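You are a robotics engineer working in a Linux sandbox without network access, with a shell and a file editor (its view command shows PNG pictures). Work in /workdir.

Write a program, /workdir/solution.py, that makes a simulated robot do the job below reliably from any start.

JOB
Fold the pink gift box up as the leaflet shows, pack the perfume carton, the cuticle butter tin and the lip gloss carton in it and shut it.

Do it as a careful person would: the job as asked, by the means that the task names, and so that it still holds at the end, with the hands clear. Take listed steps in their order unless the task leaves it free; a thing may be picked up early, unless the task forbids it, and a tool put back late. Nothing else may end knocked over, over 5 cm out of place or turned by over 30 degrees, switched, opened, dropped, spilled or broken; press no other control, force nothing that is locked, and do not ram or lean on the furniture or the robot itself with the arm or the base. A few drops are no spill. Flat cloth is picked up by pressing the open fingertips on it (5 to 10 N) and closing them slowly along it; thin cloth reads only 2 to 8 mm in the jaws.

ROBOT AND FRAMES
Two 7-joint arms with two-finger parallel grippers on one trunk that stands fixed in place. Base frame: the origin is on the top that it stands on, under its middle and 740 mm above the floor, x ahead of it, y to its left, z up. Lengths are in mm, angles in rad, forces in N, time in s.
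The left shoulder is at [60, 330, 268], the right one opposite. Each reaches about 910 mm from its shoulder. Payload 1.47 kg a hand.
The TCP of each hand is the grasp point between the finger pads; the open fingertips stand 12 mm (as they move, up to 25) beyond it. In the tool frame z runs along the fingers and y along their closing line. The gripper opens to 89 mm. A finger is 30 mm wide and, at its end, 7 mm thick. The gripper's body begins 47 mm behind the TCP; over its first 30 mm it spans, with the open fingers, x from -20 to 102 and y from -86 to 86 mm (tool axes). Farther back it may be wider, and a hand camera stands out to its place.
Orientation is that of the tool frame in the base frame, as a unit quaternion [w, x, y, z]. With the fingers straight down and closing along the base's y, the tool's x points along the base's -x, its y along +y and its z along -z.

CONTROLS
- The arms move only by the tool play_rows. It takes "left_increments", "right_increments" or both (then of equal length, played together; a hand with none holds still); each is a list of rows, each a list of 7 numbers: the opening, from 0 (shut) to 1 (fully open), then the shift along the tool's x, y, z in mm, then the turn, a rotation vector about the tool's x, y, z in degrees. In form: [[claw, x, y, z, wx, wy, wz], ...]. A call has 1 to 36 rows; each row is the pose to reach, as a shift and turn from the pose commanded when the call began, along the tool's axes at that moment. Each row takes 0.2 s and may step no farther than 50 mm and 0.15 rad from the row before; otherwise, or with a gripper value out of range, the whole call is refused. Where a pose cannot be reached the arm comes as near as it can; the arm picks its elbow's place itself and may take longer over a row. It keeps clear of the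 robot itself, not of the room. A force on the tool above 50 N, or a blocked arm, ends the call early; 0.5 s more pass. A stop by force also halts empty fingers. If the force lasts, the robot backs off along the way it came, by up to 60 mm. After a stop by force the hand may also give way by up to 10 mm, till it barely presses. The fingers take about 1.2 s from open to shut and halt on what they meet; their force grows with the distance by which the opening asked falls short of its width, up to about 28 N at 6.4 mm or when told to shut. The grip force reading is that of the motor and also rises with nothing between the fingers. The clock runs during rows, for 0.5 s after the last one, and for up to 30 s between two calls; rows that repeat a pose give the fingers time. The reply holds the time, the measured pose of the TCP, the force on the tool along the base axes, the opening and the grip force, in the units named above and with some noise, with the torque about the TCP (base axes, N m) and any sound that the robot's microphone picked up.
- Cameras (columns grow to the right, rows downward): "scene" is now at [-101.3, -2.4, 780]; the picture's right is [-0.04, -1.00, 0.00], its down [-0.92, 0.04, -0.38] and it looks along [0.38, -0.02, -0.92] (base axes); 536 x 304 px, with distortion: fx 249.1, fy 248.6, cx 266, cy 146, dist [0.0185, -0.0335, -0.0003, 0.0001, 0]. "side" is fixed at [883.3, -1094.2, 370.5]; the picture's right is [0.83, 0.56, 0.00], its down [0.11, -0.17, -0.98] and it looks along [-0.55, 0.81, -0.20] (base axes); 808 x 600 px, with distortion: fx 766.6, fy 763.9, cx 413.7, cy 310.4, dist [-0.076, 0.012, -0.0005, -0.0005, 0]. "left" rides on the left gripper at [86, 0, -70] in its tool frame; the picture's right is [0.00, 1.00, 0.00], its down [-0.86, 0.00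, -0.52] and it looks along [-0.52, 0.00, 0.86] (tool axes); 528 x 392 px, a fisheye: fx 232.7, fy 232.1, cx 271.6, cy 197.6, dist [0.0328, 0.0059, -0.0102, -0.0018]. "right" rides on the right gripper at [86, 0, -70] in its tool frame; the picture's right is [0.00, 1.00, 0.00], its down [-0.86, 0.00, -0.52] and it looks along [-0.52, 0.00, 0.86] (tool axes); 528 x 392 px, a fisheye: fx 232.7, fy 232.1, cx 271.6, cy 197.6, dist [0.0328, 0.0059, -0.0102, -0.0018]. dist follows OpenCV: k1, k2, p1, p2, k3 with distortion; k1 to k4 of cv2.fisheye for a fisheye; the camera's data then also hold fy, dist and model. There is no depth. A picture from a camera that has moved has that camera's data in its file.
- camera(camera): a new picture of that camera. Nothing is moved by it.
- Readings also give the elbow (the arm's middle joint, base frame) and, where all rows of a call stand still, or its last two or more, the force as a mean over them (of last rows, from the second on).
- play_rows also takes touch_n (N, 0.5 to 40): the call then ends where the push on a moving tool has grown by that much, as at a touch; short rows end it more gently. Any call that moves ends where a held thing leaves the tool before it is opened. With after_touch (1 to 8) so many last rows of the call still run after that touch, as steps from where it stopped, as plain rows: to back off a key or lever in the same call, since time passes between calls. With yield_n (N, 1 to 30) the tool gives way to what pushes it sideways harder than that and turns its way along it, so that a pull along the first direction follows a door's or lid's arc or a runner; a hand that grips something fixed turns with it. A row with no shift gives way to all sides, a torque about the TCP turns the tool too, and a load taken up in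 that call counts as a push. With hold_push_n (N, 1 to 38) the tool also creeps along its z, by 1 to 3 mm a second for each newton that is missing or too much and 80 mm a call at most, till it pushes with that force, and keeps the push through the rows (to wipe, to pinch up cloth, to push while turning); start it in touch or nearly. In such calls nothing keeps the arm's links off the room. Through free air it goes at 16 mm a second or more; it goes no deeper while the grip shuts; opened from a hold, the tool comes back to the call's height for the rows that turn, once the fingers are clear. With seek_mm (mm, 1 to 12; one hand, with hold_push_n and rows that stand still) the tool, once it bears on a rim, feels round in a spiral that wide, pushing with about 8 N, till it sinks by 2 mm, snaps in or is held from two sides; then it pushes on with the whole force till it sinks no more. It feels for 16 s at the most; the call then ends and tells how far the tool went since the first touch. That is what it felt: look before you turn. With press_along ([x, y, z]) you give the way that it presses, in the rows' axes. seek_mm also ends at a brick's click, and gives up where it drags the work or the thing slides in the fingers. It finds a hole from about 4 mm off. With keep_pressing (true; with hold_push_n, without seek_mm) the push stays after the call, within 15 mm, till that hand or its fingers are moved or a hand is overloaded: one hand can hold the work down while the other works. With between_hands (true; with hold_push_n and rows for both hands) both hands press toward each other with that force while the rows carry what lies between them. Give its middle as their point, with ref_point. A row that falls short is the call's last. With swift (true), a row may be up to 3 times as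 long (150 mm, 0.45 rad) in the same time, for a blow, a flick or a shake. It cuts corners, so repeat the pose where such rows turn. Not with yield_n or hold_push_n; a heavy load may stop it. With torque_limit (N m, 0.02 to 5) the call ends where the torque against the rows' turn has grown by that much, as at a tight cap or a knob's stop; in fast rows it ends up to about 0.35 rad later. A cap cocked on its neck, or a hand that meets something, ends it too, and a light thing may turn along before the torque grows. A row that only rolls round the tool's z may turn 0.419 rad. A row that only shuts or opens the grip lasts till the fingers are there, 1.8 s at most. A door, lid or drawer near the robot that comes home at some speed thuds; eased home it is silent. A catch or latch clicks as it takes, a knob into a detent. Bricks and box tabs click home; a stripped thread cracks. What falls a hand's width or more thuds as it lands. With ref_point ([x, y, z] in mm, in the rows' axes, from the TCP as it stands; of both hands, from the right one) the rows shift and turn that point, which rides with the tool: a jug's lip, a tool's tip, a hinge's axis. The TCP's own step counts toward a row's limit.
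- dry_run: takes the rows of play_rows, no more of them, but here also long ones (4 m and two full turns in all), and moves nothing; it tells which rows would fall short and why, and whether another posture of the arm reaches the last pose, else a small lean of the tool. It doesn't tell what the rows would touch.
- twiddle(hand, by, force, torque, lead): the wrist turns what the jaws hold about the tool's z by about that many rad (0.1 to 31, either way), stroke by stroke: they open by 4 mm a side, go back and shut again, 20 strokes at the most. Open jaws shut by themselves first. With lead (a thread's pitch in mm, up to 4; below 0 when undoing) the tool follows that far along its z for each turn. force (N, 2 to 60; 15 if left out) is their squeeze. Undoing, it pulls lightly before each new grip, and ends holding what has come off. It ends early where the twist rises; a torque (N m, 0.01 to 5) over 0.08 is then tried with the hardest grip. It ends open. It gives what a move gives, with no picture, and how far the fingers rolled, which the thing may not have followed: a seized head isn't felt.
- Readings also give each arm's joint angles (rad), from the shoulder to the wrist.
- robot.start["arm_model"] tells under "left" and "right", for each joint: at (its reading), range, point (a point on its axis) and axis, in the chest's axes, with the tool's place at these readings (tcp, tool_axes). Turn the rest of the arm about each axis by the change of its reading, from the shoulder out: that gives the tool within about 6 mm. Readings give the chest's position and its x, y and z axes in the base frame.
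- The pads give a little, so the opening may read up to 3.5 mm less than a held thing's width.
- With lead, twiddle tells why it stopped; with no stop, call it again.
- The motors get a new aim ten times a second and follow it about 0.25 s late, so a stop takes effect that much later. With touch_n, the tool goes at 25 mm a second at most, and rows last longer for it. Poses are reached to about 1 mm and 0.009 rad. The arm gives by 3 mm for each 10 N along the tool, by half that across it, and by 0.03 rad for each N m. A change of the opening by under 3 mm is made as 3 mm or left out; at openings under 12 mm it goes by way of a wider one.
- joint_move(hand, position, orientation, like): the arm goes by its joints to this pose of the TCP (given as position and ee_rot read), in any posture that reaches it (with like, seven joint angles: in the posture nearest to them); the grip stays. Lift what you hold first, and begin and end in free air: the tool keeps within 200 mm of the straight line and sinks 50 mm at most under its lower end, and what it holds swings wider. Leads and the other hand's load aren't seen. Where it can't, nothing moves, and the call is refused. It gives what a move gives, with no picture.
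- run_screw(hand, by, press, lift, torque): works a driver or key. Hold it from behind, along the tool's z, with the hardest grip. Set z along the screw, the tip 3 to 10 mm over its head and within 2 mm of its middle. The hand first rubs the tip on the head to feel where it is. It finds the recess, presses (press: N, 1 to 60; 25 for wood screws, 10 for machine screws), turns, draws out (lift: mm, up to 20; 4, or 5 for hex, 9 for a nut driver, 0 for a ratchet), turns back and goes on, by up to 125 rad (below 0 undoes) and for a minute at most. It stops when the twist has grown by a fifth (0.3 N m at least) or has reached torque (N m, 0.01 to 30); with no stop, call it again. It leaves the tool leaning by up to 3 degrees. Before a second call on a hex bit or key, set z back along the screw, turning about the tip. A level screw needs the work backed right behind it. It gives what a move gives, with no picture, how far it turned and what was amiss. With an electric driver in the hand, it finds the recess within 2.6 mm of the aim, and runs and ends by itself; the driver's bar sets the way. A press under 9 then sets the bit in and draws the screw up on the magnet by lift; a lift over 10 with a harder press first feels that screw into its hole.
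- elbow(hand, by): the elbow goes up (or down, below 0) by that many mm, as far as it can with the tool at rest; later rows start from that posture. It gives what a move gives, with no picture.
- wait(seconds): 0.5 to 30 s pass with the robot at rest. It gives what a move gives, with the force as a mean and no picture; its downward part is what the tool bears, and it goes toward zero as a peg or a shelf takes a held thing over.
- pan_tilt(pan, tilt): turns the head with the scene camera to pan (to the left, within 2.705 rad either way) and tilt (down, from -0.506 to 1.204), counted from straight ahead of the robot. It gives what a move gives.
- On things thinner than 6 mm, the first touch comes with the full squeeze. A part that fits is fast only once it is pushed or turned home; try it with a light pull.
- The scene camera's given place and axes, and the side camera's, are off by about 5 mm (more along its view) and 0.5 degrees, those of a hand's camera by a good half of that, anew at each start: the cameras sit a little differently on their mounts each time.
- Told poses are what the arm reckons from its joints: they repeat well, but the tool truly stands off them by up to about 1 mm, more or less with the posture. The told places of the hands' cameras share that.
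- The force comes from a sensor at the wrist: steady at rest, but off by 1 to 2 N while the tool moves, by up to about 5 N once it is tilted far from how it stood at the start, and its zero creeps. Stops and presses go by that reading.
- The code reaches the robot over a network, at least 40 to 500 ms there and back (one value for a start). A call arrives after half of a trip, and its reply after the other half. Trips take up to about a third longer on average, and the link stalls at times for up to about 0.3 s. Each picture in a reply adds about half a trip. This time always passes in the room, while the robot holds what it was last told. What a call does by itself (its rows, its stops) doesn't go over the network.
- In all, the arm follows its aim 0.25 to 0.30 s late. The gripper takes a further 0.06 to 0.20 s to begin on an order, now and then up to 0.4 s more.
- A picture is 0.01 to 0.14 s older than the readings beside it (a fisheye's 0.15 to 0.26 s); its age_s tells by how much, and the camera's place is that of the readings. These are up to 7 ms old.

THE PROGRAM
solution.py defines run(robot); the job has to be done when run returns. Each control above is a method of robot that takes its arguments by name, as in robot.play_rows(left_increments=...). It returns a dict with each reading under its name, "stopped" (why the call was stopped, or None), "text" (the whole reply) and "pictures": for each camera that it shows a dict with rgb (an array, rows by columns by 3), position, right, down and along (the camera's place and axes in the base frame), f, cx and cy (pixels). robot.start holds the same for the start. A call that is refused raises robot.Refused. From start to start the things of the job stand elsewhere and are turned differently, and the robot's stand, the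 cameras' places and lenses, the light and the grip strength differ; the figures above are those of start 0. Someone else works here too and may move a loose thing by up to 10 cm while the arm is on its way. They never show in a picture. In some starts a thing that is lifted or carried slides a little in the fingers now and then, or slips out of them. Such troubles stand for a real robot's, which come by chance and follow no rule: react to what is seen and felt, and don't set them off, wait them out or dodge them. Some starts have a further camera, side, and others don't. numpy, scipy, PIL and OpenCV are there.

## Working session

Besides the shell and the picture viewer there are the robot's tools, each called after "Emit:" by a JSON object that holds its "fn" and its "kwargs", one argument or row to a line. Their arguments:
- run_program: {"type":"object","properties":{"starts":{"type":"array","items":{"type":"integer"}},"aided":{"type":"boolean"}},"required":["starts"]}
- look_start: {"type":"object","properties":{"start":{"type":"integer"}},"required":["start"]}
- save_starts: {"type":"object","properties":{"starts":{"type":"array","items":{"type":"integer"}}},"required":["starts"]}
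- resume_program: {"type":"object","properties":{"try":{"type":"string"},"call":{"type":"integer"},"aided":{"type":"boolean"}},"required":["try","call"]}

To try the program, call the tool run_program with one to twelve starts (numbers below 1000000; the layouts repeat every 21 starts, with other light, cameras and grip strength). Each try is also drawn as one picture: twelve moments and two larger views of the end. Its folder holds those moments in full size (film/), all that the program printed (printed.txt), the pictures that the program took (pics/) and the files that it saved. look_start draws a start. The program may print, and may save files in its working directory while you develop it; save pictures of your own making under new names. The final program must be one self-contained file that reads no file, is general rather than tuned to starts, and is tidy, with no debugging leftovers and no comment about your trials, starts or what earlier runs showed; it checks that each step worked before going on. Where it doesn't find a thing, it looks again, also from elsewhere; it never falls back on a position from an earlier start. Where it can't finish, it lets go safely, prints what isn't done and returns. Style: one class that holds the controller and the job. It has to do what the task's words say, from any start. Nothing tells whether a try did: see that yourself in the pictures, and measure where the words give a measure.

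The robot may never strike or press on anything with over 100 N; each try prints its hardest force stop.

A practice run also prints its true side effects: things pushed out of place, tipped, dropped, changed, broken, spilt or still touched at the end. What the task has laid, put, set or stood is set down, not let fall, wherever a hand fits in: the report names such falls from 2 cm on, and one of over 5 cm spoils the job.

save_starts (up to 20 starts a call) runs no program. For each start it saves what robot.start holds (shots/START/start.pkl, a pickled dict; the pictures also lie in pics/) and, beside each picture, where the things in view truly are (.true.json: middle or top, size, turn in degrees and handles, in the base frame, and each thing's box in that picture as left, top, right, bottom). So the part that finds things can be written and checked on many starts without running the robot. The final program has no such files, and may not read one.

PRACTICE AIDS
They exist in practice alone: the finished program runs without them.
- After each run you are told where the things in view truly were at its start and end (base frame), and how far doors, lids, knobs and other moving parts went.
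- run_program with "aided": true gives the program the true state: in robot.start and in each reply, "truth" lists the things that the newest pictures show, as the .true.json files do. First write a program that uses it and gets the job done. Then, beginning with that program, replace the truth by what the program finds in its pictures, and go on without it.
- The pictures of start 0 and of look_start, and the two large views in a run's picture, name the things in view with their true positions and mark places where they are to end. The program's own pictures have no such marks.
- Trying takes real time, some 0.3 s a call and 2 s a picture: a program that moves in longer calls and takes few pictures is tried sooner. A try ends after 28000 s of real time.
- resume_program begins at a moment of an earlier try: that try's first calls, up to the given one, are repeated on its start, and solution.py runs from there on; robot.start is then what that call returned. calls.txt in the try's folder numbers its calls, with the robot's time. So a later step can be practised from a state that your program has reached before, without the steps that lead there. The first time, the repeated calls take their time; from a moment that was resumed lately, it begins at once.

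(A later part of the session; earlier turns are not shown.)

```bash
cd /workdir && cat src/d_see.py; cat aid.py; cat solution.py; cat build.py; cat offline.py
```

```text
    # ---- Seeing

    def mounted(self, view, mounts):
        """A view with its camera shifted and turned on its mount."""
        axes = np.column_stack([view[key] for key in ('right', 'down', 'along')])
        shift, swing = mounts.reshape(-1, 2, 3)[CAMERAS.index(view['name'])]
        return {**view, 'position': view['told'] + axes @ shift,
                'axes': axes @ Rotation.from_rotvec(np.radians(swing)).as_matrix()}

    def blinds(self, camera, poses):
        """Balls round the parts of the robot that may hide things from a camera."""
        arms = [self.posture(hand, pose)[0][16 * (hand == camera):] for hand, pose in poses.items()]
        return np.vstack([POST[:None if camera in HANDS else 9], *arms])

    def view(self, camera, picture=None):
        picture = picture or self.call('camera', camera=camera)['pictures'][camera]
        balls = self.blinds(camera, {hand: self.measured(hand) for hand in HANDS})
        return self.mounted({**picture, 'name': camera, 'told': np.array(picture['position']),
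                             'maps': colours(picture['rgb']), 'balls': balls}, self.mounts)

    @staticmethod
    def slopes(shape, frames, state):
        """How a shape's rims move with each number of its state."""
        here = rim(shape, frames(state))
        return np.array([(rim(shape, frames(state + .1 * step)) - here) * 10 for step in np.eye(len(state))])

    @staticmethod
    def sight_lines(view, shape, frames, slopes):
        """The points of an outline that a camera has in sight, the way across it at each, how far they move that
        way with the shape's state and the cameras' mounts, and the size of a pixel there."""
        on, points, across = contour(shape, frames, view['position'])
        seen = in_sight(view, points)
        points, across, rays = points[seen], across[seen], points[seen] - view['position']
        mounts = np.zeros((len(points), len(CAMERAS), 6))
        mounts[:, CAMERAS.index(view['name'])] = -np.c_[across @ view['axes'], np.radians(np.cross(rays, across)) @ view['axes']]
        rates = np.c_[dot(slopes[:, on][:, seen], across).T, mounts.reshape(len(points), 6 * len(CAMERAS))]
        return points, across, rates, np.linalg.norm(rays, axis=1) / view['f']

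    def fit(self, views, shape, frames, colour, state, doubt, expected=None):
        """Adjust the state of a shape until its outline lies on the edges of a colour in the pictures.

        `expected` and `doubt` are the mean and the spread of what was known before.
        """
        count = len(state)
        expected = np.r_[state if expected is None else expected, self.mounts]
        state = np.r_[state, self.mounts]
        known = np.linalg.inv(block_diag(np.diag(np.square(doubt)), self.mount_doubt))
        for span in (16, 12, 8, 6, 4, 4, 4):
            now, slopes = frames(state[:count]), self.slopes(shape, frames, state[:count])
            rows = [np.zeros((0, len(state) + 3))]
            for view in (self.mounted(view, state[count:]) for view in views):
                points, across, rates, pixel = self.sight_lines(view, shape, now, slopes)
                if len(points):
                    offsets, clear = find_edges(view, colour, points, across, span)
                    rows.append(np.c_[rates, offsets * pixel, clear, np.hypot(pixel * max(span / 3, EDGE_NOISE), MODEL_NOISE)])
            rows = np.vstack(rows)
            rates, (offsets, clear, noise), step = rows[:, :-3], rows[:, -3:].T, np.zeros(len(state))
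            for scale in (3, 2, 1.3, 1, 1):
                weights = clear / (1 + ((offsets - rates @ step) / scale / noise) ** 2) ** 2 / noise ** 2
                covariance = np.linalg.inv(known + rates.T * weights @ rates)
                step = covariance @ (rates.T @ (weights * offsets) + known @ (expected - state))
            state = state + step
        found = np.sum((clear > .5) & (abs(offsets - rates @ step) < noise))
        return Fit(state[:count], state[count:], covariance, found / (len(clear) + 4), len(clear))

    def viewpoints(self, hand, centre):
        """Poses of a hand, beginning with the one that it has, from which its camera may see a spot on the table."""
        poses = [self.goal[hand]]
        for bearing, (out, height, lean), roll in itertools.product(
                range(0, 360, 30), ((50, 200, 0), (70, 320, 0), (170, 270, 10), (260, 230, 25), (150, 430, 0), (280, 400, 15)),
                (-70, 0, 70)):
            away = np.array([cos(bearing), sin(bearing), 0])
            R = aim((cos(bearing + roll), sin(bearing + roll)), away * lean)
            poses.append(Pose(centre * [1, 1, 0] + away * out + Z * height - R @ self.lenses[hand]['position'], R, poses[0].o))
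        return poses

    def best_view(self, shape, frames, state, covariance, wanted, taken):
        """Go where a hand's camera best brings the doubt about a shape down to what is wanted, and take a picture."""
        now, slopes, known = frames(state), self.slopes(shape, frames, state), np.linalg.inv(covariance)
        card = spread(box_points(self.folds), self.place)
        options = []
        for hand in set(HANDS) - self.busy:
            poses, lens = self.viewpoints(hand, rim(shape, now).mean(0)), self.lenses[hand]
            stack = self.stack(poses)
            costs, balls = self.arm_cost(hand, stack)
            costs += shortfall(self.gap(balls, np.c_[card, np.full(len(card), 10)]), 45, 15)
            costs += .3 + np.linalg.norm(stack.p - stack.p[0], axis=1) / 800 + (1 - stack.R[:, :, 0] @ stack.R[0, :, 0]) / 8
            costs[0] = 0
            for k in np.argsort(costs)[:90]:
                eye = poses[k].p + poses[k].R @ lens['position']
                if costs[k] > 3 or any(view['name'] == hand and np.linalg.norm(view['told'] - eye) < 70 for view in taken):
                    continue
                view = {**lens, 'position': eye, 'axes': poses[k].R @ lens['axes'],
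                        'balls': self.blinds(hand, {hand: poses[k], OTHER[hand]: self.goal[OTHER[hand]]})}
                *_, rates, pixel = self.sight_lines(view, shape, now, slopes)
                after = np.linalg.inv(known + rates.T * (.5 / np.hypot(pixel * EDGE_NOISE, MODEL_NOISE) ** 2) @ rates)
                excess = np.log(np.maximum(np.sqrt(np.diag(after)) / wanted, .8) / .8).sum()
                options.append((excess + .5 * costs[k], k, hand, poses[k]))
        for _, k, hand, pose in sorted(options, key=lambda option: option[:3])[:4]:
            with contextlib.suppress(Blocked):
                if k:
                    self.travel(hand, pose)
                return self.view(hand)
        return self.view('scene')

    def scan_creases(self, views, state, expected, doubt):
        """Try all angles for the creases in much doubt, and keep those at which the box covers the most pink."""
        sights, centre = [], rim(BLANK, box_frames(state)).mean(0)
        for view in views:
            ahead = unit(centre - view['position'])
            right = unit(np.cross(ahead, view['axes'][:, 1]))
            points = centre + grid(*[np.sinh(np.linspace(-1.5, 1.5, 70)) * 170] * 2) @ [right, np.cross(ahead, right), Z]
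            points = points[in_sight(view, points)]
            if len(points):
                score = (2 * ramp(view['maps']['pink'], .25, .55) - 1) * view['maps']['lit']
                sights.append((view['position'], points - view['position'], sample(score, project(view, points[None]))[0]))

        def merit(trial):
            frames = box_frames(trial)
            return (sum(score[covers(BLANK, frames, eye, rays)].sum() for eye, rays, score in sights)
                    - 6 * np.log1p(((trial - expected) / doubt) ** 2).sum())
        loose = [k for k in range(3, len(state)) if doubt[k] >= 8]
        for k in loose * min(len(loose), 2):
            angles = np.r_[state[k], expected[k], np.arange(-32, 113, 8)]
            state = max((np.where(np.arange(len(state)) == k, angle, state) for angle in angles), key=merit)
        return state

    def box_state(self):
        return np.r_[self.place, [self.folds[name] for name in CREASES]]

    def expect(self, changes):
        """Note the angle to which each of some creases is being brought, and by how much it may miss that."""
        for name, (angle, doubt) in changes.items():
            self.folds[name] = self.folds[name] if angle is None else angle
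            self.doubts[name] = max(doubt, self.doubts.get(name, 0))

    def look(self, within=.7, calibrate=False):
        """Find the box's place and the creases that are in doubt, from as many viewpoints as that takes.

        While the blank is flat, its pictures also tell how the cameras sit on their mounts.
        """
        expected = state = self.box_state()
        doubt = np.r_[30, 30, 15, [self.doubts.get(name, .2) for name in CREASES]]
        wanted = np.r_[within, within, within / 2, np.where(doubt[3:] > 4, 1.5, np.inf),
                       np.tile([.7, .7, .7, .15, .15, .15], 2) if calibrate else [np.inf] * 12, [np.inf] * 6]
        covariance, views = block_diag(np.diag(doubt ** 2), self.mount_doubt), []
        while len(views) < 7:
            views.append(self.best_view(BLANK, box_frames, state, covariance, wanted, views))
            start = self.scan_creases(views, state, expected, doubt)
            fit = self.fit(views, BLANK, box_frames, 'pink', start, doubt, expected)
            if fit.share < .6:
                start = np.r_[self.search_box(views, state, 140, state[2] + np.arange(-48, 49, 6))[0], start[3:]]
                start = self.scan_creases(views, start, np.r_[start[:3], expected[3:]], doubt)
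                fit = max(fit, self.fit(views, BLANK, box_frames, 'pink', start, doubt, np.r_[start[:3], expected[3:]]),
                          key=lambda option: option.share)
            self.note('view', views[-1]['name'], fit)
            if fit.share > .45:
                gain = np.log(np.maximum(np.diag(covariance) / wanted ** 2, 1)
                              / np.maximum(np.diag(fit.covariance) / wanted ** 2, 1)).sum()
                state, covariance = fit.state, fit.covariance
                self.place = state[:3]
                settled = (np.diag(covariance) < wanted ** 2).all() and len(views) > (doubt[3:].max() >= 8)
                if settled or gain < .5 and len(views) > 2:
                    break
        if fit.share <= .45:
            raise Failed('the box cannot be made out')
        self.note('looked', views, expected, doubt, fit)
        self.folds.update(zip(CREASES, state[3:]))
        self.doubts = {}
        if abs(state[3:]).max() < 1:
            self.mounts, self.mount_doubt = fit.mounts, covariance[len(state):, len(state):]

    def find_table(self, views):
        """The table's top is the rectangle that holds the most wood and the least of the room."""
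        line = np.arange(-1100, 1101, 10.)
        plane = grid(line, line)
        total, count = np.zeros((2, len(plane)))
        for view in views:
            seen, pixels = in_sight(view, plane), project(view, plane).reshape(len(line), -1, 2)
            top = np.maximum(view['maps']['wood'], ramp(view['maps']['pink'], .4, .7))
            total += seen * (sample(top, pixels).ravel() - .5)
            count += seen
        scores = (total / np.maximum(count, 1) - .03).reshape(len(line), -1).astype(np.float32)
        best = (-np.inf,)
        for yaw in np.arange(0, 90, .75):
            turned = (plane @ turn(Z, yaw).T - line[0])[:, 1::-1].reshape(len(line), -1, 2) / 10
            best = max(best, (*max_rectangle(sample(scores, turned)), yaw))
        x0, x1, y0, y1 = np.array(best[1:5]) * 10 + line[0] - 5
        centre = turn(Z, best[5]) @ [(x0 + x1) / 2, (y0 + y1) / 2, 0]
        self.table = (np.array([*centre[:2], best[5] + 90 * (y1 - y0 > x1 - x0)]), sorted((x1 - x0, y1 - y0))[::-1])

    def find_leaflet(self, views):
        """The leaflet is a leaning board with pink drawings on white. It tells which side of the table is the back."""
        width, depth, height = LEAFLET
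        slope, length = np.degrees(np.arctan2(height, depth)), np.hypot(depth, height)
        place, size = self.table

        def drawings(maps):
            ink = ramp(maps['pink'], .3, .7)
            return np.minimum(blur(ink, 5), blur((1 - ink) * (1 - maps['wood']) * maps['lit'], 5)) * 4 - maps['wood']
        board = grid(np.linspace(-.47, .47, 12) * width, np.linspace(.04, .8, 8) * length) @ turn(X, slope).T
        around = np.vstack([grid(np.linspace(-.5, .5, 12) * width, [-12]),
                            grid([-width / 2 - 15, width / 2 + 15], np.linspace(0, 200, 6)) @ turn(X, slope).T])
        yaws = (place[2] + np.arange(-30, 31, 3) + [[0], [180]]).ravel()
        found, score = search(views, [(board, drawings, 1), (around, lambda maps: maps['wood'], .4)], place, size[0] / 2, yaws, 10)
        shape = solid([np.array(rectangle(width, length)) + [0, length / 2]], 1, 12)
        self.leaflet = self.fit(views, shape, lying(0, slope), 'grey', found, (12, 12, 3)).state
        if cos(self.leaflet[2] - place[2]) < 0:
            place[2] += 180
        return score

    def find_tray(self, views):
        """The tray is a grey oblong on the wood, with teal and purple on it."""
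        def colourful(maps):
            return blur(ramp(np.maximum(maps['cuticle butter tin'], maps['lip gloss carton']), .4, .8), 2)
        length, width = TRAY
        face = grid(np.linspace(-.45, .45, 8) * length, np.linspace(-.43, .43, 4) * width, 8)
        around = solid([rectangle(length + 28, width + 28)], 0, 25).points
        marks = [(face, lambda maps: -maps['wood'] - ramp(maps['pink'], .4, .7) * ramp(maps['lip gloss carton'], .4, .2), 2),
                 (around, lambda maps: maps['wood'], 1), (grid(np.linspace(-.42, .42, 15) * length, [0], 20), colourful, 1)]
        found, score = search(views, marks, self.table[0], self.table[1][0] / 2 + 60, np.arange(0, 180, 6), 8)
        shape = solid([rectangle(length, width, 16)], 10, 10)
        return self.fit(views, shape, lying(), 'grey', found, (10, 10, 5)).state, score

    def search_box(self, views, centre, distance, yaws):
        def pink(maps):
            return ramp(maps['pink'], .25, .55) - maps['wood']
        frames = box_frames(np.r_[0, 0, 0, [self.folds[name] for name in CREASES]])
        within = rim(BLANK._replace(points=BLANK.points - 8 * BLANK.outs), frames)[::2]
        around = rim(BLANK._replace(points=BLANK.points + 10 * BLANK.outs), frames)
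        around = around[(around[:, 2] < 9) & ~covers(BLANK, frames, Z * 1e4, around - Z * 1e4)][::2]
        marks = [(within, pink, 1), (around, lambda maps: -pink(maps), len(around) / len(within))]
        return search(views, marks[:1 + (len(around) > 0)], centre, distance, yaws, 8)

    def survey(self):
        """Find the table, the leaflet, the tray and the blank. If one is not seen, the arms move and look again."""
        views = [self.view(camera, self.reading['pictures'][camera]) for camera in CAMERAS]
        for attempt in range(4):
            for pan in np.radians([-140, -70, 0, 70, 140]):
                self.call('pan_tilt', pan=pan, tilt=1.2)
                views.append(self.view('scene'))
            self.find_table([view for view in views if view['name'] == 'scene'])
            scores = [self.find_leaflet(views), 0, 0]
            self.tray, scores[1] = self.find_tray(views)
            self.place, scores[2] = self.search_box(views, self.table[0], self.table[1][0] / 2, np.arange(0, 360, 6))
            self.note('survey', scores)
            if np.all(np.greater(scores, (.25, .45, .55))):
                break
            for hand in HANDS:
                self.stand_aside(hand, [self.measured(OTHER[hand])], shun=self.goal[hand].p)
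                views.append(self.view(hand))
        else:
            raise Failed('the blank, the leaflet or the tray of presents cannot be found')
        self.place = self.fit(views, BLANK, box_frames, 'pink', self.box_state(), [20, 20, 8] + [.1] * len(CREASES)).state[:3]
        self.call('pan_tilt', pan=float(np.radians(heading(self.place - [-160, 0, 0]))), tilt=1.1)
        self.look(calibrate=True)
        views = [self.mounted(view, self.mounts) for view in views]
        self.find_table([view for view in views if view['name'] == 'scene'])
        self.find_leaflet(views)
        self.tray = self.find_tray(views)[0]

import sys,pickle,time,traceback; sys.path.insert(0,'/workdir')
from job import *
import job
np.set_printoptions(precision=1,suppress=True,linewidth=220)
NAMES={'front wall':'front','back wall':'back','lid':'lid','tuck flap':'tuck'}
for sn,s in (('right',1),('left',-1)):
    for a,b in (('front ear','front ear'),('back ear','back ear'),('outer wall','outer'),('wall top','top'),('inner wall','inner'),('lid wing','wing')): NAMES[sn+' '+a]=(b,s)
def short(k): return k if isinstance(k,str) else ''.join(w[0] for w in k[0].split())+'+-'[k[1]<0]
ENV={9:(((21,71,46.7),(1220,800)),(-74,60,41)),2:(((333,-170,-90),(1220,800)),(395.7,-145.3,-94))}
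class Aided(Packer):
    """practice wrapper: logs the truth"""
    quiet=False
    def __init__(s,robot):
        s.full=open('full.txt','w'); pics=robot.start.setdefault('pictures',{})
        for h in HANDS:
            if h not in pics: pics[h]=pickle.load(open('/workdir/shots/0/start.pkl','rb'))['pictures'][h]
        super().__init__(robot); s.true={}; s.tf={}; s.fresh={}; s.log=[]; s.n=0; s.take(robot.start); s.sounds=[]; s.shown={}
    def take(s,rep):
        tr=rep.get('truth') or []
        if isinstance(tr,dict): tr=tr.get('things',[])
        s.fresh={}
        for t in tr:
            n=t['name'].replace('pink gift box ',''); s.true[n]=t
            if n in NAMES: s.tf[NAMES[n]]=s.fresh[NAMES[n]]=t['now']
    def call(s,control,**a):
        s.n+=1; rep=super().call(control,**a); s.take(rep)
        s.log.append({k:v for k,v in rep.items() if k not in('pictures','truth','arm_model')})
        for l in rep['text'].split('\n'):
            if not l.startswith(('t:','left_','right_','chest','head','left joints allow','right joints allow','stops so far')) and 'as much as was asked' not in l and l.strip() and control!='camera' and l!='stopped: None': s.say('  !',l[:150],loud='held thing' not in l)
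        return rep
    def tplace(s):
        b=s.true['pink gift box']; return np.array([*b['centre'][:2],b['yaw']],float)
    def tstate(s): return np.r_[s.tplace(),[s.tf.get(n,0) for n in CREASES]]
    def err(s,x,names=None):
        e=x-s.tstate(); b=s.local(np.r_[x[:2],0],s.tplace())
        return f'err u{b[0]:+.1f} v{b[1]:+.1f} y{wrap(e[2]):+.1f} '+' '.join(f'{short(n)}={t:.0f}{d:+.0f}' for k,(n,t,d) in enumerate(zip(CREASES,s.tstate()[3:],e[3:])) if abs(d)>2.5 or (names is not None and names[k]))
    def note(s,*a):
        if a[0]=='plan' and a[1]=='route' and a[3]<1.5: return
        if a[0]=='plan':
            if a[1]!='slide': s.say(*[round(x,1) if isinstance(x,float) else x for x in a[1:]],loud=a[1]=='route' or isinstance(a[1],float) and a[1]>2)
        elif a[0]=='survey': s.say('survey',np.array(a[1]).round(2).tolist(),s.table[0],np.array(s.table[1]),s.leaflet,s.tray,s.place)
        elif a[0]=='view': s.say(' view',a[1],'%.2f'%a[2].share,a[2].count,s.err(a[2].state),loud=False)
        elif a[0]=='confirm': s.say(' confirm',a[1],'%.2f'%a[2].share,a[2].count,s.err(a[2].state),loud=a[2].share<.5)
        elif a[0]=='looked':
            _,views,exp,doubt,fit=a; s.say('look',len(views),'%.2f'%fit.share,s.tplace(),s.err(fit.state,doubt[3:]>4))
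            pickle.dump(dict(views=[{k:v for k,v in w.items() if k!='maps'} for w in views],expected=exp,doubt=doubt,truth=s.tstate(),mounts=s.mounts,mount_doubt=s.mount_doubt,n=s.n,table=s.table),open(f'look{s.n:04d}.pkl','wb'))
        else: s.say(*a,'|',' '.join(f'{short(k)}={v:.0f}' for k,v in s.fresh.items() if abs(v-s.shown.get(k,0))>1.5),'|',*[f'{h[0]}{np.round(s.local(s.force(h)+[*s.place[:2],0],s.place))}' for h in HANDS],s.tplace(),loud=False); s.shown.update(s.fresh)
    def say(s,*a,loud=True):
        print(f'#{s.n}',*a,file=s.full,flush=True)
        if loud or not s.quiet: print(f'#{s.n}',*a)
    KEEP=('place','folds','table','leaflet','tray','goal','true','tf','n','mounts','mount_doubt','lenses','doubts','presents','packing_sides','packed','busy')
    def save(s,name): pickle.dump({k:getattr(s,k) for k in s.KEEP if hasattr(s,k)},open(name if '/' in name else f'/workdir/v/{name}.pkl','wb'))
    def restore(s,name):
        for k,v in pickle.load(open(name if '/' in name else f'/workdir/v/{name}.pkl','rb')).items(): setattr(s,k,v)
    def items(s): print('   items',*[f"{n[:4]} {s.local(np.array(s.true[n]['centre']),s.tplace())} yaw {wrap(s.true[n]['yaw']-s.tplace()[2]):.0f} tilt {s.true[n]['tilt']}" for n in PRESENTS if n in s.true])
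def main(cls):
    def deco(f):
        def run(robot):
            d=cls(robot)
            try: f(d)
            except (Blocked,Failed) as e: print('BLOCKED',d.n,e,[np.round(d.reading[h+'_joint angles'],2).tolist() for h in HANDS]); print(''.join(traceback.format_exc().split('\n')[3:12:2])[:600])
            pickle.dump(d.log,open('log.pkl','wb'))
        return run
    return deco
def regoal(d):
    d.goal={h:d.measured(h)._replace(o=d.measured(h).o) for h in HANDS}
import sys; sys.path.insert(0,'/workdir')
from aid import *
@main(Aided)
def run(d):
    d.quiet=True
    d.survey(); print(d.mounts.reshape(-1,6),np.sqrt(np.diag(d.mount_doubt)).round(2).tolist()); d.save('./survey.pkl')
    d.fold_front(); d.look(); d.save('./front.pkl')
import glob
open('/workdir/job.py','w').write(''.join(open(f).read() for f in sorted(glob.glob('/workdir/src/*.py'))).rstrip()+'\n')
import pickle,numpy as np
from job import *
from vis import R
ENV=pickle.load(open('/workdir/v/env.pkl','rb'))
class Stop(Exception): pass
class Off(Packer):
    def note(s,*a): pass
    def prepare(s,ways,shapes=(),**o): s.args=(ways,shapes,o); raise Stop
def make(k):
    d=Off(R(pickle.load(open(f'/workdir/shots/{k}/start.pkl','rb'))))
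    for n,v in ENV[k].items(): setattr(d,n,v)
    return d
def ways(d,f,*a):
    try: f(*a)
    except Stop: return d.args
```

```bash
cd /workdir && cat src/e_job.py
```

```text
    # ---- Ways of touching the card

    @staticmethod
    def at_edge(hinge, out, radius, angle, lag=0., lean=0., kink=0.):
        """Shut fingers with their narrow side behind a flap's edge, and their tips `lag` past that edge."""
        out = np.array([*out, 0.])
        edge = np.array([*hinge, CARD / 2]) + radius * (out * cos(angle) + Z * sin(angle))
        slope = min(lean, 90 - angle - kink)
        point = edge - lag * (out * sin(slope) + Z * cos(slope)) + (out * sin(angle) - Z * cos(angle)) * CARD / 2
        point[2] = max(point[2], 2.5 + 30 * sin(lean))
        return tip_at(point, aim(out, out * lean), x=-15)

    def behind(self, panel, spot, R, folds):
        """Shut fingers against the outer face of a panel, at a spot (u, v) of the flat blank."""
        turned, shift = panel_frames({**self.folds, **folds})[panel]
        normal = np.clip(-4 * R.T @ turned[:, 2], -1, 1)
        return tip_at(turned @ [*spot, 0] + shift, R, x=-15 * normal[0], y=-11 * normal[1])

    def prepare(self, ways, shapes=()):
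        """Bring the box to a place where one of the ways can be done. Returns that way and the working hand."""
        flat, planner = self.folds['front'] < 60, None
        for attempt in range(30 if flat else 6):
            (cost,), (choice,) = self.rate(ways, shapes, self.place[None])
            self.note('plan', cost, choice[1], self.place, choice[0].get('tag'))
            limit = cost - .6 - attempt * (.05 if flat else .4)
            if limit < .2:
                return choice
            planner = planner or (self.slide_plan(ways, shapes) if flat else functools.partial(self.carry_plan, ways, shapes))
            move = planner(limit)
            if move is None:
                break
            move()
            self.look()
        if move or cost > CEILING:
            raise Blocked('the box does not come to a place where the hands can work on it')
        return choice

    def carry(self, hand, hold, path):
        """Slide the box by its front wall along a path of places."""
        self.travel(hand, placed(shifted(hold, Z * 50), path[0]), [placed(hold, place) for place in path])
        self.confirm(hand)
        self.take_wall(hand, hold)
        self.move(hand, *(placed(hold._replace(o=0), place) for place in path[1:]), step=20, rest=1)
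        self.place = path[-1]
        self.grip(hand, hold.o)
        self.withdraw(hand, 50)

    def drag(self, spots, shift, twist):
        """Press the open fingertips on one of the spots of the flat blank, and shift or twist it. It lags behind."""
        parts, options = np.linspace(0, 1, 5), []
        for hand, spot, roll in itertools.product(HANDS, spots, range(0, 360, 180 if twist else 45)):
            ways, turns = ((parts - (1 - share) / 2) / share for share in (DRAG_SHARE, TWIST_SHARE))
            places = spread(spot[None], self.place) + np.outer(ways, shift) + np.outer(self.place[2] + roll + turns * twist, Z)
            poses = placed(tip_at(Z * CARD, aim(X), OPEN), places)
            cost = self.stroke_cost(hand, poses) + shortfall(np.minimum(*self.margins(poses.p)).min(), 60, 15)
            cost += np.linalg.norm(poses.p[0] - self.goal[hand].p) / 2000 + (1 - poses.R[0, :, 0] @ self.goal[hand].R[:, 0]) / 10
            options.append((cost, hand, spot, [Pose(p, R, OPEN) for p, R in zip(poses.p, poses.R)]))
        cost, hand, spot, poses = min(options, key=lambda option: option[0])
        self.note('plan', 'drag', cost, hand, spot, shift, twist)
        self.travel(hand, shifted(poses[0], Z * 60), poses)
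        self.move(hand, shifted(poses[0], Z * 10), rest=1)
        self.touch(hand, -Z * 18)
        self.move(hand, self.goal[hand], rest=3, hold_push_n=10)
        self.place = slid(self.place, spot, shift, twist)
        self.move(hand, *(shifted(pose, self.goal[hand].p - poses[0].p) for pose in poses[1:]), step=7, hold_push_n=10)
        self.withdraw(hand, 150)

    def confirm(self, hand):
        """Check from where a hand is that nobody has moved the box since the last look."""
        state = self.box_state()
        fit = self.fit([self.view(hand)], BLANK, box_frames, 'pink', state, np.r_[3, 3, 1.5, np.full(len(CREASES), 1.5)])
        self.note('confirm', hand, fit)
        if fit.count > 20 and (fit.share < .3 or np.linalg.norm((fit.state - state)[:3] * [1, 1, 2]) > 7):
            raise Blocked('the box is not where it was')

    def take_places(self, hand, start, hold, force=0):
        """Bring one hand to where its work starts. The other one presses on the box with `force`, or else grips it."""
        holder = OTHER[hand]
        above = {hand: placed(start, self.place), holder: placed(shifted(hold, Z * 75), self.place)}
        first = max(HANDS, key=lambda h: self.route(h, above[h], above[OTHER[h]])[1] + .5 * (h == holder))
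        self.travel(first, above[first], [placed(hold, self.place)] * (first == holder))
        self.busy.add(first)
        if first == hand:
            self.travel(holder, above[holder])
        self.confirm(holder)
        if force:
            self.follow(holder, [shifted(hold, Z * 14)], rest=1)
            self.press(holder, force)
        else:
            self.take_wall(holder, hold)
        if first == holder:
            self.travel(hand, above[hand])
        self.busy.discard(hand)

    def take_wall(self, hand, hold):
        self.follow(hand, [shifted(hold, Z * 42)])
        self.ease(hand, hold)
        self.grip(hand, 0)
        self.busy.add(hand)

    def ease(self, hand, *poses):
        """Go through poses of the box frame where nothing should be in the way."""
        if self.follow(hand, poses, step=12, touch_n=7):
            raise Blocked(f'something is in the way of the {hand} hand')

    def let_up(self, hand):
        if self.reading[hand + '_gripper_force'] > 15 and self.measured(hand).o > 1:
            self.grip(hand, 34)
        self.move(hand, shifted(self.measured(hand)._replace(o=self.goal[hand].o), Z * 75), step=25, rest=1)
        self.settle(hand)
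        self.busy.discard(hand)

    def lift_edge(self, hand, hinge, out, radius, top, push):
        """Raise a flat flap by friction: push on its edge and swing the fingertip up round its crease.

        Returns whether the flap is still felt at the top of the swing.
        """
        outward = turn(Z, self.place[2]) @ [*out, 0]
        self.follow(hand, [shifted(self.at_edge(hinge, out, radius + 7, 0), Z * 3)], rest=2)
        zero = self.force(hand)
        self.touch(hand, -Z * 12, 2)
        level, give = self.goal[hand], self.give(hand)
        wanted = outward * (push + 1) + Z * 3
        self.move(hand, shifted(level, -outward * 7 - Z * .5), shifted(level, -outward * 7 - .7 * give @ wanted),
                  step=5, rest=1)
        self.load(hand, wanted, zero)
        start = shifted(self.goal[hand], give @ (Z * 3 + outward * push))
        rays = [outward * cos(angle) + Z * sin(angle) for angle in np.linspace(0, top, 7)[1:]]
        self.move(hand, *(shifted(start, (ray - outward) * radius - give @ ray * push) for ray in rays), rest=2)
        return (self.force(hand) - zero) @ outward > 2.5

    # ---- The steps of the leaflet

    def fold_front(self):
        ways = []
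        for side, camera in itertools.product((1, -1), (X, -X)):
            sweep = [self.at_edge((-side * 30, -54), -Y[:2], 61, angle, 15) for angle in range(14, 151, 8)]
            flick = self.at_edge((side * 50, -54), -Y[:2], 70, 0)
            ways.append(dict(side=side, sweep=sweep, work=[flick, sweep[0], sweep[9], sweep[-1]], tag=(side, camera),
                             hold=tip_at((side * 58, 22, CARD), aim(camera, (side * 22, 8)))))
        way, hand = self.prepare(ways, [{'front': 90}])
        self.take_places(hand, shifted(way['work'][0], Z * 50), way['hold'], 25)
        self.expect({'front': (86, 10), **{('front ear', side): (-8, 8) for side in (1, -1)}})
        lifted = self.lift_edge(hand, (way['side'] * 50, -54), -Y[:2], 63, 42, 11)
        self.note('flick', lifted)
        self.wait(1)
        clear = shifted(self.at_edge((way['side'] * 50, -54), -Y[:2], 78, 0), Z * 3)
        sweep = way['sweep']
        self.follow(hand, [shifted(clear, Z * 35), clear, shifted(sweep[0], -Y * 14), *sweep], rest=1)
        self.note('pushed')
        self.wait(8)
        self.follow(hand, [*sweep[:8:-1], shifted(sweep[9], -Y * 25), shifted(sweep[9], -Y * 25 + Z * 50)])
        self.let_up(OTHER[hand])

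    def lift_tuck(self):
        ways = [dict(u=u, work=[self.at_edge((u, 221.4), Y[:2], 63, angle) for angle in (0, 50)], tag=(u, camera, lean),
                     hold=tip_at((u, 168, CARD), aim(camera, (lean, -18))))
                for u in (-45, 45) for camera in (X, -X, -Y) for lean in (-15, 15)]
        way, hand = self.prepare(ways)
        self.take_places(hand, shifted(way['work'][0], Z * 50), way['hold'], 25)
        lifted = self.lift_edge(hand, (way['u'], 221.4), Y[:2], 56.6, 52, 11)
        self.note('flick', lifted)
        self.wait(3)
        self.follow(hand, [shifted(way['work'][1], Y * 35), shifted(way['work'][1], Y * 35 + Z * 30)])
        self.let_up(OTHER[hand])
        self.folds.update(tuck=25)

    def fold_back(self):
        """Swing the back wall up by the tuck flap's edge, then push it on over by the lid."""
        ways = []
        for side, u, (spot, lean) in itertools.product((1, -1), (0, 55), ((155, 25), (203, 6))):
            hinge = (side * u, 54)
            up = [self.at_edge(hinge, Y[:2], 218, angle, 16, np.interp(angle, (20, 70), (25, 0)), 22)
                  for angle in range(6, 115, 6)]
            over = [self.at_edge(hinge, Y[:2], np.interp(angle, (90, 125, 144), (167, 135, 120)), angle, 28,
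                                 np.interp(angle, (55, 105), (25, 0))) for angle in range(42, 145, 6)]
            ways.append(dict(work=[shifted(up[0], Y * 16), *up, *over], up=up, over=over, tag=(side, u, spot),
                             hold=tip_at((side * spot, 0, CARD), aim(side * X, (side * lean, 0)), OPEN)))
        way, hand = self.prepare(ways, [{'back': 45}, {'back': 90}, {'back': 135}])
        up, over = way['up'], way['over']
        self.take_places(hand, shifted(way['work'][0], Z * 50), way['hold'], 22)
        self.follow(hand, [way['work'][0], *up], step=25)
        self.note('up')
        self.wait(5)
        self.follow(hand, [*up[:7:-1], shifted(up[7], Y * 15), over[0]], step=25)
        self.note('again')
        for k in range(0, len(over), 4):
            self.follow(hand, over[k:k + 4], step=25)
            self.note('back', k)
        self.wait(8)
        self.follow(hand, [*over[:4:-1], shifted(over[5], Y * 20 + Z * 10), shifted(over[5], Y * 20 + Z * 90)], step=25)
        self.let_up(OTHER[hand])
        self.folds.update(back=84)

    @staticmethod
    def far_holds(side):
        """Grips on the front wall, away from one side."""
        return [tip_at((-side * 50, -54, 34), aim(-side * X, (-side * lean, 0)), 34.) for lean in (5, 17)]

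    def fold_ear(self, side, wall):
        """Turn an ear in, past square, so that it springs back to nearly square. `wall` is -1 in front, 1 behind."""
        ear = ('back ear' if wall > 0 else 'front ear', side)
        R = aim((side, -.36), (side * 42, -24)) if wall > 0 else aim(side * X, (side * 20, 0))
        sweep = [self.behind(ear, (side * 123, wall * (86 if wall > 0 else 80)), R, {ear: angle})
                 for angle in np.linspace(self.folds[ear] - 27, 144, 13)]
        sweep[0] = shifted(sweep[0], [side * 6, 8 * (wall > 0), 0])
        entry = shifted(sweep[0], [side * 45, 0, 30])
        back = [pose for pose in sweep[::-1] if side * (pose.p + pose.R[:, 2] * 25)[0] < 118][:6]
        way, hand = self.prepare([dict(work=[entry, *sweep], hold=hold) for hold in self.far_holds(side)])
        self.take_places(hand, entry, way['hold'])
        self.ease(hand, sweep[0])
        for k in range(1, 13, 4):
            self.follow(hand, sweep[k:k + 4], step=20)
            self.note('ear', k)
        self.wait(8)
        self.follow(hand, back, step=20)
        self.withdraw(hand, 70)
        self.let_up(OTHER[hand])
        self.folds[ear] = 82

    def lift_side(self, side):
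        """Bend the end of a side flap up, so that a finger can get under it."""
        out = side * X[:2]
        work = [self.at_edge((side * 160, -12), out, radius, angle) for radius, angle in ((72, 0), (65, 60))]
        way, hand = self.prepare([dict(work=work, hold=hold) for hold in self.far_holds(side)])
        self.take_places(hand, shifted(work[0], Z * 50), way['hold'])
        lifted = self.lift_edge(hand, (side * 160, -12), out, 65, 60, 8)
        self.note('flick', lifted)
        self.wait(4)
        self.follow(hand, [shifted(work[1], side * X * 45), shifted(work[1], side * X * 45 + Z * 40)], step=25)
        self.let_up(OTHER[hand])
        self.folds.update({('outer', side): 2, ('top', side): 3, ('inner', side): 25})

    def tip_lid_back(self):
        """Bend the lid back, so that it leaves room over the box."""
        ways = []
        for side in (1, -1):
            sweep = [self.at_edge((side * 55, 54), -Y[:2], 154, angle, 16) for angle in range(58, 131, 8)]
            sweep = [shifted(pose, Z * 63) for pose in sweep]
            ways += [dict(work=[shifted(sweep[0], Z * 60), *sweep], hold=hold) for hold in self.far_holds(side)]
        way, hand = self.prepare(ways, [{'lid': -40}])
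        self.take_places(hand, way['work'][0], way['hold'])
        self.follow(hand, way['work'][1:], step=25)
        self.note('lid')
        self.wait(6)
        self.follow(hand, way['work'][::-1], step=30)
        self.let_up(OTHER[hand])
        self.folds.update(lid=-16)

    def roll_side(self, side):
        """One finger rolls the inner wall over and down while the other backs the outer wall; then they squeeze.

        The back wall is first pushed upright, or its ear would stand too high for the wall's top to pass. The
        finger lingers on the ridge, so that both of its creases are bent and not only the weaker one.
        """
        keys, outer, top, inner = [], *(self.folds[part, side] for part in ('outer', 'top', 'inner'))
        for angle in np.linspace(outer, 78, 7):
            curl = max(top + inner, 48)
            turned, shift = panel_frames({('outer', side): angle, ('top', side): top, ('inner', side): curl - top})['inner', side]
            u, _, z = turned @ [side * 181, 0, -6] + shift
            keys.append((side * u, z, np.clip(95 - angle - curl, 18, 44), 0 if z < 45 else 24, 0))
        keys[:0] = [(keys[0][0] + out, max(keys[0][1] - 20, 9) + up, *keys[0][2:]) for out, up in ((70, 40), (70, 0), (22, 0))]
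        keys += [(94, 81, 18, 24, 0), (93, 75, 20, 24, 4), (91, 71, 20, 24, 10), (87, 66, 20, 24, 14)]
        ridge = len(keys)
        keys += [(78, 61, 18, 22, 6), (71, 54, 8, 25, 3), (65, 41, 0, 31, 0), (61, 30, 0, 35, 0), (70, 24, 0, 26, 0),
                 (78, 25, 0, 18, 0), (84.8, 27, 0, 10, 0)]
        roll = []
        for u, z, lean, opening, _ in keys:
            R = aim(-Y, (side * lean, -8))
            roll.append(tip_at((side * u, -10, z), R, opening, y=-np.sign(side * R[0, 1]) * opening / 2))
        nudge = [self.at_edge((side * 65, 54), Y[:2], 167, angle, 12) for angle in range(68, 101, 4)]
        nudge.insert(0, shifted(nudge[0], Z * 90))
        if self.folds['outer', -side] > 85:
            nudge = []
        way, hand = self.prepare([dict(work=roll + nudge, hold=hold) for hold in self.far_holds(side)])
        self.take_places(hand, (nudge + roll)[0], way['hold'])
        if nudge:
            self.follow(hand, nudge + nudge[::-1], step=25)
            self.travel(hand, placed(roll[0], self.place))
        self.follow(hand, roll[:2], step=20)
        self.call('camera', camera=hand)
        self.follow(hand, roll[2:ridge - 4], step=12)
        push = self.give(hand) @ turn(Z, self.place[2]) @ [side * .3, 0, 1]
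        for k in range(ridge - 4, len(roll)):
            self.move(hand, shifted(placed(roll[k], self.place), -push * keys[k][4]), step=12, rest=1)
            self.note('roll', k)
            if k == ridge - 1:
                self.wait(4)
        self.grip(hand, 0)
        self.note('shut', self.reading[hand + '_opening'])
        self.grip(hand, 22)
        self.note('open')
        ridge = tip_at((side * 88.5, -10, 76), aim(-Y, (0, -8)))
        self.follow(hand, [shifted(ridge, Z * 6)._replace(o=22), ridge], rest=5)
        self.note('above')
        self.press(hand, 28)
        self.note('pressed')
        self.withdraw(hand, 70)
        self.let_up(OTHER[hand])
        self.folds.update({('outer', side): 90, ('top', side): 90, ('inner', side): 90})

    @staticmethod
    def grasp(present, pitch):
        """The hand on a present, in a frame on the middle of its top with x along its length."""
        return tip_at((0, 0, -9.5), aim(X, (pitch, 0)), present.width)

    def way_in(self, present, pitch, side):
        """Poses of the box frame that take a present down into the box, the camera toward the front."""
        grasp, tip, poses = self.grasp(present, pitch), max(pitch - 21, 0), []
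        for u, v, height, tilt, twist in present.way:
            R = turn(Y, -tilt * np.sign(u) * side) @ turn(Z, twist * side - 90) @ turn(Y, -tip)
            height += CARD + present.width / 2 * sin(tilt) + present.length / 2 * sin(tip)
            top = [side * u, v, height] + R[:, 2] * present.height
            poses.append(Pose(top + R @ grasp.p, R @ grasp.R, 0))
        return poses

    def pick_plan(self, name, hand, pitch):
        """Cost and pose of the best grip of one hand on a present."""
        present, (x, y, top, yaw) = PRESENTS[name], self.presents[name]
        turns = np.arange(0, 360, 15 if present.length == present.width else 180)
        grips = shifted(placed(self.grasp(present, pitch), [(x, y, yaw + by) for by in turns]), Z * top)
        cost = self.arm_cost(hand, grips, tray=False)[0]
        fingers = grips.p[:, None] + np.array([(dx, dy * (present.width / 2 + 18), 0) for dx in (-15, 0, 15)
                                               for dy in (-1, 1)]) @ np.swapaxes(grips.R, 1, 2)
        for other, (*centre, _, angle) in self.presents.items():
            if other != name:
                beyond = abs(self.local(fingers, (*centre, angle))[..., :2]) - np.array(PRESENTS[other][:2]) / 2
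                cost += shortfall(beyond.max(-1).min(-1), 8, 5)
        k = cost.argmin()
        return cost[k], Pose(grips.p[k], grips.R[k], present.width + 18)

    def pack(self, name):
        present, ways = PRESENTS[name], []
        for pitch, side in itertools.product((12, 21, 30), self.packing_sides):
            extra = {hand: self.pick_plan(name, hand, pitch)[0] + pitch / 100 for hand in HANDS}
            work = [pose._replace(o=present.width) for pose in self.way_in(present, pitch, side)]
            ways.append(dict(work=work, extra=extra, pitch=pitch, side=side, tag=(pitch, side, extra)))
        way, hand = self.prepare(ways)
        self.packing_sides = (way['side'],)
        grip = self.pick_plan(name, hand, way['pitch'])[1]
        self.travel(hand, shifted(grip, Z * 70), [grip] + [placed(pose, self.place) for pose in way['work']])
        self.move(hand, shifted(grip, Z * 25), rest=1)
        if self.move(hand, grip, step=12, touch_n=7):
            raise Blocked(f'something is in the way of the {hand} hand')
        self.grip(hand, 0)
        self.note('grip', self.reading[hand + '_opening'])
        self.move(hand, shifted(self.goal[hand], Z * 40), step=20, rest=2, carrying=True)
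        self.note('lift', self.reading[hand + '_opening'], self.force(hand)[2])
        poses = self.way_in(present, way['pitch'], way['side'])
        self.travel(hand, placed(poses[0], self.place))
        self.call('camera', camera=hand)
        self.ease(hand, *poses[1:])
        self.note('down')
        self.touch(hand, -Z * 8, 3)
        self.note('touch', self.local(self.goal[hand].p, self.place) - poses[-1].p)
        self.grip(hand, present.width + 5)
        self.note('open', self.reading[hand + '_opening'])
        self.withdraw(hand, 85)

    def crease_tuck(self):
        """Press the tuck flap's edge down toward the lid's hinge, so that the flap folds and the lid stays."""
        ways = []
        for side, camera in itertools.product((1, -1), (-Y, Y)):
            sweep = []
            for angle in np.linspace(self.folds['tuck'], 146, 12):
                lid = np.interp(angle, (self.folds['tuck'], 90), (self.folds['lid'], -20))
                turned, shift = panel_frames({**self.folds, 'lid': lid, 'tuck': angle})['tuck']
                edge, face = np.array([(0, 278, 1.5), (0, 261.4, 0)]) @ turned.T + shift
                sweep.append(tip_at((side * 45, edge[1] + 1.6, max(edge[2], face[2]) + .5), aim(camera)))
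            ways += [dict(work=[shifted(sweep[0], Z * 25), *sweep], hold=hold) for hold in self.far_holds(side)]
        way, hand = self.prepare(ways, [{'lid': -30}])
        self.take_places(hand, way['work'][0], way['hold'])
        for k in range(1, 13, 3):
            self.follow(hand, way['work'][k:k + 3], step=12)
            self.note('tuck', k)
        self.wait(8)
        self.follow(hand, way['work'][:2:-1], step=30)
        self.let_up(OTHER[hand])
        self.folds.update(tuck=85)

    def fold_wing(self, side):
        """Turn a wing of the lid in as far as it goes, so that it springs back to nearly square."""
        wing, sweep = ('wing', side), []
        for angle in np.linspace(self.folds[wing] - 28, 156, 13):
            part = np.clip((angle - 10) / 134, 0, 1)
            R = aim((side, -.6 * part), (side * (40 - 10 * part), 18 - 43 * part))
            sweep.append(self.behind(wing, (side * 120, 158), R, {wing: angle}))
        entry = shifted(sweep[0], [side * 30, 15, 40])
        way, hand = self.prepare([dict(work=[entry, *sweep], hold=hold) for hold in self.far_holds(side)])
        self.take_places(hand, entry, way['hold'])
        self.ease(hand, sweep[0])
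        for k in range(1, 13, 3):
            self.follow(hand, sweep[k:k + 3], step=20)
            self.note('wing', k)
        self.wait(8)
        self.follow(hand, sweep[:4:-1], step=20)
        self.withdraw(hand, 70)
        self.let_up(OTHER[hand])
        self.folds[wing] = 85

    def shut_lid(self):
        """Straddle the lid's upper crease: one finger brings the lid down and the other steers the tuck flap in."""
        keys = ((self.folds['lid'] - 7, 18, 78), (0, 20, 78), (18, 20, 78), (30, 20, 76), (36, 21, 66), (42, 26, (92, 32)),
                (46, 30, (102, 34)), (50, 34, (110, 36)), (54, 38, (111, 38)), (58, 42, (110, 38)), (62, 42, (108, 35)),
                (66, 42, (104, 30)), (71, 39, 54), (76, 34, 58), (83, 26, 60), (91, 16, 60))
        ways = []
        for side in (1, -1):
            sweep = []
            for lid, behind, tuck in keys:
                steered = isinstance(tuck, tuple)
                frames = panel_frames({**self.folds, 'back': 90, 'lid': lid, 'tuck': tuck[0] if steered else 88})
                rear = frames['lid'][0] @ [-side * 15, 221.4 - behind, 0] + frames['lid'][1]
                front = frames['tuck'][0] @ [-side * 15, 221.4 + tuck[1], 0] + frames['tuck'][1] if steered else rear - Y * tuck
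                across = rear - front
                R = aim(-side * X, (0, -np.degrees(np.arctan2(across[2], across[1]))))
                sweep.append(tip_at((rear + front) / 2, R, np.linalg.norm(across)))
            ways += [dict(work=[shifted(sweep[0], Z * 45), *sweep], tag=(side, v),
                          hold=tip_at((side * 102, v, 62.5), aim(side * X, (side * 25, 0)))) for v in (-10,)]
        way, hand = self.prepare(ways)
        self.take_places(hand, way['work'][0], way['hold'], 20)
        self.ease(hand, way['work'][1])
        for k, pose in enumerate(way['work'][2:]):
            self.follow(hand, [pose], step=8, rest=1)
            self.note('shut', keys[k + 1], self.reading[hand + '_gripper_force'])
        self.wait(8)
        self.withdraw(hand, 50)
        self.note('released')
        self.let_up(OTHER[hand])
        self.folds.update(lid=90, tuck=90)
```

```bash
cd /workdir && ls runs | tail -3; cat runs/061_start2/full.txt | cut -c1-260; cat runs/061_start2/calls.txt | cut -c1-120; ls runs/061_start2 runs/061_start2/pics; cat vis.py why.py
```

```text
059_start9
060_start9
061_start2
#10 survey [1.0099999904632568, 0.7099999785423279, 0.9300000071525574] [ 425. -305.  270.] [1500.  980.] [ 393.1 -141.7  266.3] [ 174.3 -542.6    7.3] [  97. -153.  264.]
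#13  view left 0.71 161 err u+2.7 v-2.6 y+0.3 
#16  view left 0.76 247 err u-0.7 v-0.2 y+0.3 
#17  view right 0.76 332 err u-0.9 v-0.5 y+0.0 
#20  view left 0.76 456 err u-1.3 v-0.4 y-0.1 
#22  view left 0.78 612 err u-1.2 v-0.2 y+0.0 
#22 route right 14.1
#25  view left 0.80 765 err u-1.1 v-0.2 y+0.0 
#25 look 6 0.80 [ 100. -158.  -94.] err u-1.1 v-0.2 y+0.0 
#25 49.7 right [  99.9 -156.9  266. ] (-1, array([-1., -0., -0.]))
#25 drag 0.3 left [-114.  130.    0.] [0. 0. 0.] -45
#31   ! stopped in row 3 (left hand): the held thing left the tool; the commanded pose is now the measured one
1 2.4 s pan_tilt
2 2.7 s camera
3 4.9 s pan_tilt
4 5.2 s camera
5 7.6 s pan_tilt
6 7.8 s camera
7 10.1 s pan_tilt
8 10.4 s camera
9 12.7 s pan_tilt
10 12.9 s camera
11 18.2 s pan_tilt
12 26.8 s play_rows
13 27.1 s camera
14 36.0 s play_rows
15 37.2 s play_rows
16 37.5 s camera
17 38.8 s camera
18 45.7 s play_rows
19 46.9 s play_rows
20 47.2 s camera
21 52.1 s play_rows
22 52.4 s camera
23 59.7 s play_rows
24 65.5 s play_rows
25 65.8 s camera
26 82.2 s play_rows
27 83.6 s play_rows
28 86.1 s play_rows
29 87.8 s play_rows
30 91.0 s play_rows
31 92.3 s play_rows
runs/061_start2:
calls.txt
film
film.png
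full.txt
log.pkl
look0025.pkl
pics
printed.txt
solution.py
survey.pkl

runs/061_start2/pics:
000_left.json
000_left.png
000_right.json
000_right.png
000_scene.json
000_scene.png
000_side.json
000_side.png
002_scene.json
002_scene.png
004_scene.json
004_scene.png
006_scene.json
006_scene.png
008_scene.json
008_scene.png
010_scene.json
010_scene.png
015_left.json
015_left.png
019_left.json
019_left.png
020_right.json
020_right.png
024_left.json
024_left.png
027_left.json
027_left.png
032_left.json
032_left.png
import numpy as np,cv2,pickle
from job import *
class R:
    class Refused(Exception): pass
    def __init__(s,st): s.start=st
def draw(im,view,P,col,s=1,r=0):
    for p in project(view,P):
        if p[0]>=0: cv2.circle(im,(int(round((p[0]+.5)*s-.5)),int(round((p[1]+.5)*s-.5))),r,col,-1)
from offline import *
def arm_terms(d,hand,pose):
    balls,roll,strain=d.posture(hand,pose); c,r=balls[:-4,:3],balls[:-4,3]
    return dict(p=pose.p.round(),strain=round(float(strain),1),roll=int(roll),wall=int((d.margins(c)[1]-r).min()),leaf=int((d.off_leaflet(c)-r).min()),post=int(d.gap(balls[:-4],POST)),own=int(d.gap(balls[:16],balls[-7:])),col=int(d.gap(balls[:20],COLUMN[OTHER[hand]])),tray=int((d.off_tray(c)-r).min()),cost=round(float(d.arm_cost(hand,pose)[0]),1)),balls
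def fmt(t): return ' '.join(f'{k}={v}' for k,v in t.items())
def explain(d,ways,shapes,place):
    place=np.array(place,float); (c,),((way,hand),)=d.rate(ways,shapes,place[None]); pts=np.vstack([box_points({**d.folds,**s}) for s in ({},*shapes)]); w=spread(pts,place)
    print('cost %.1f'%c,hand,way.get('tag'),'box %.1f'%d.box_cost(pts,place[None])[0],'feet',np.minimum(*d.margins(spread(grid((-75,75),(-40,40)),place))).min().round(),'wall',d.margins(w)[1].min().round(),'leaf',d.off_leaflet(w).min().round(),'tray',d.off_tray(w).min().round())
    hb=None
    if way.get('hold'): t,hb=arm_terms(d,OTHER[hand],placed(way['hold'],place)); print(' hold',fmt(t))
    W=way['work']
    for k in sorted(set(np.linspace(0,len(W)-1,6).round().astype(int))):
        P=placed(W[k],place); t,b=arm_terms(d,hand,P); print(' ',k,fmt(t),'gap',hb is not None and (int(min(d.gap(b[13:],hb),d.gap(b,hb[13:]))),int(d.gap(b[:13],hb[:13]))),'edge',int(np.minimum(*d.margins(P.p))))
def show_route(d,hand,target,other=None):
    way,c=d.route(hand,target,other); print('cost',c)
    ob=other and d.posture(OTHER[hand],other)[0]
    for P in way: t,b=arm_terms(d,hand,P); print(fmt(t),other and int(d.gap(b,ob)))
def plot(d,places=(),s=.35):
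    im=np.full((int(1400*s),int(1500*s),3),255,np.uint8); px=lambda P:np.c_[(750-P[:,1])*s,(850-P[:,0])*s].round().astype(np.int32)
    poly=lambda o,pl,c:cv2.polylines(im,[px(spread(np.c_[o,np.zeros(len(o))],pl))],True,c,1)
    poly(rectangle(*d.table[1]),d.table[0],(0,120,200)); poly(np.array(rectangle(420,152))+[0,76],d.leaflet,(255,0,0)); poly(rectangle(*TRAY),d.tray,(0,0,0))
    for c in ((0,0),(60,330),(60,-330)): cv2.circle(im,tuple(map(int,px(np.array([c]))[0])),int(55*s),(90,90,90),1)
    for pl,c in zip([d.place,*places],[(200,0,255),(0,160,0),(255,120,0),(0,0,0)]):
        for n,(*_,o) in PANELS.items(): poly(o,pl,c)
    return im
```

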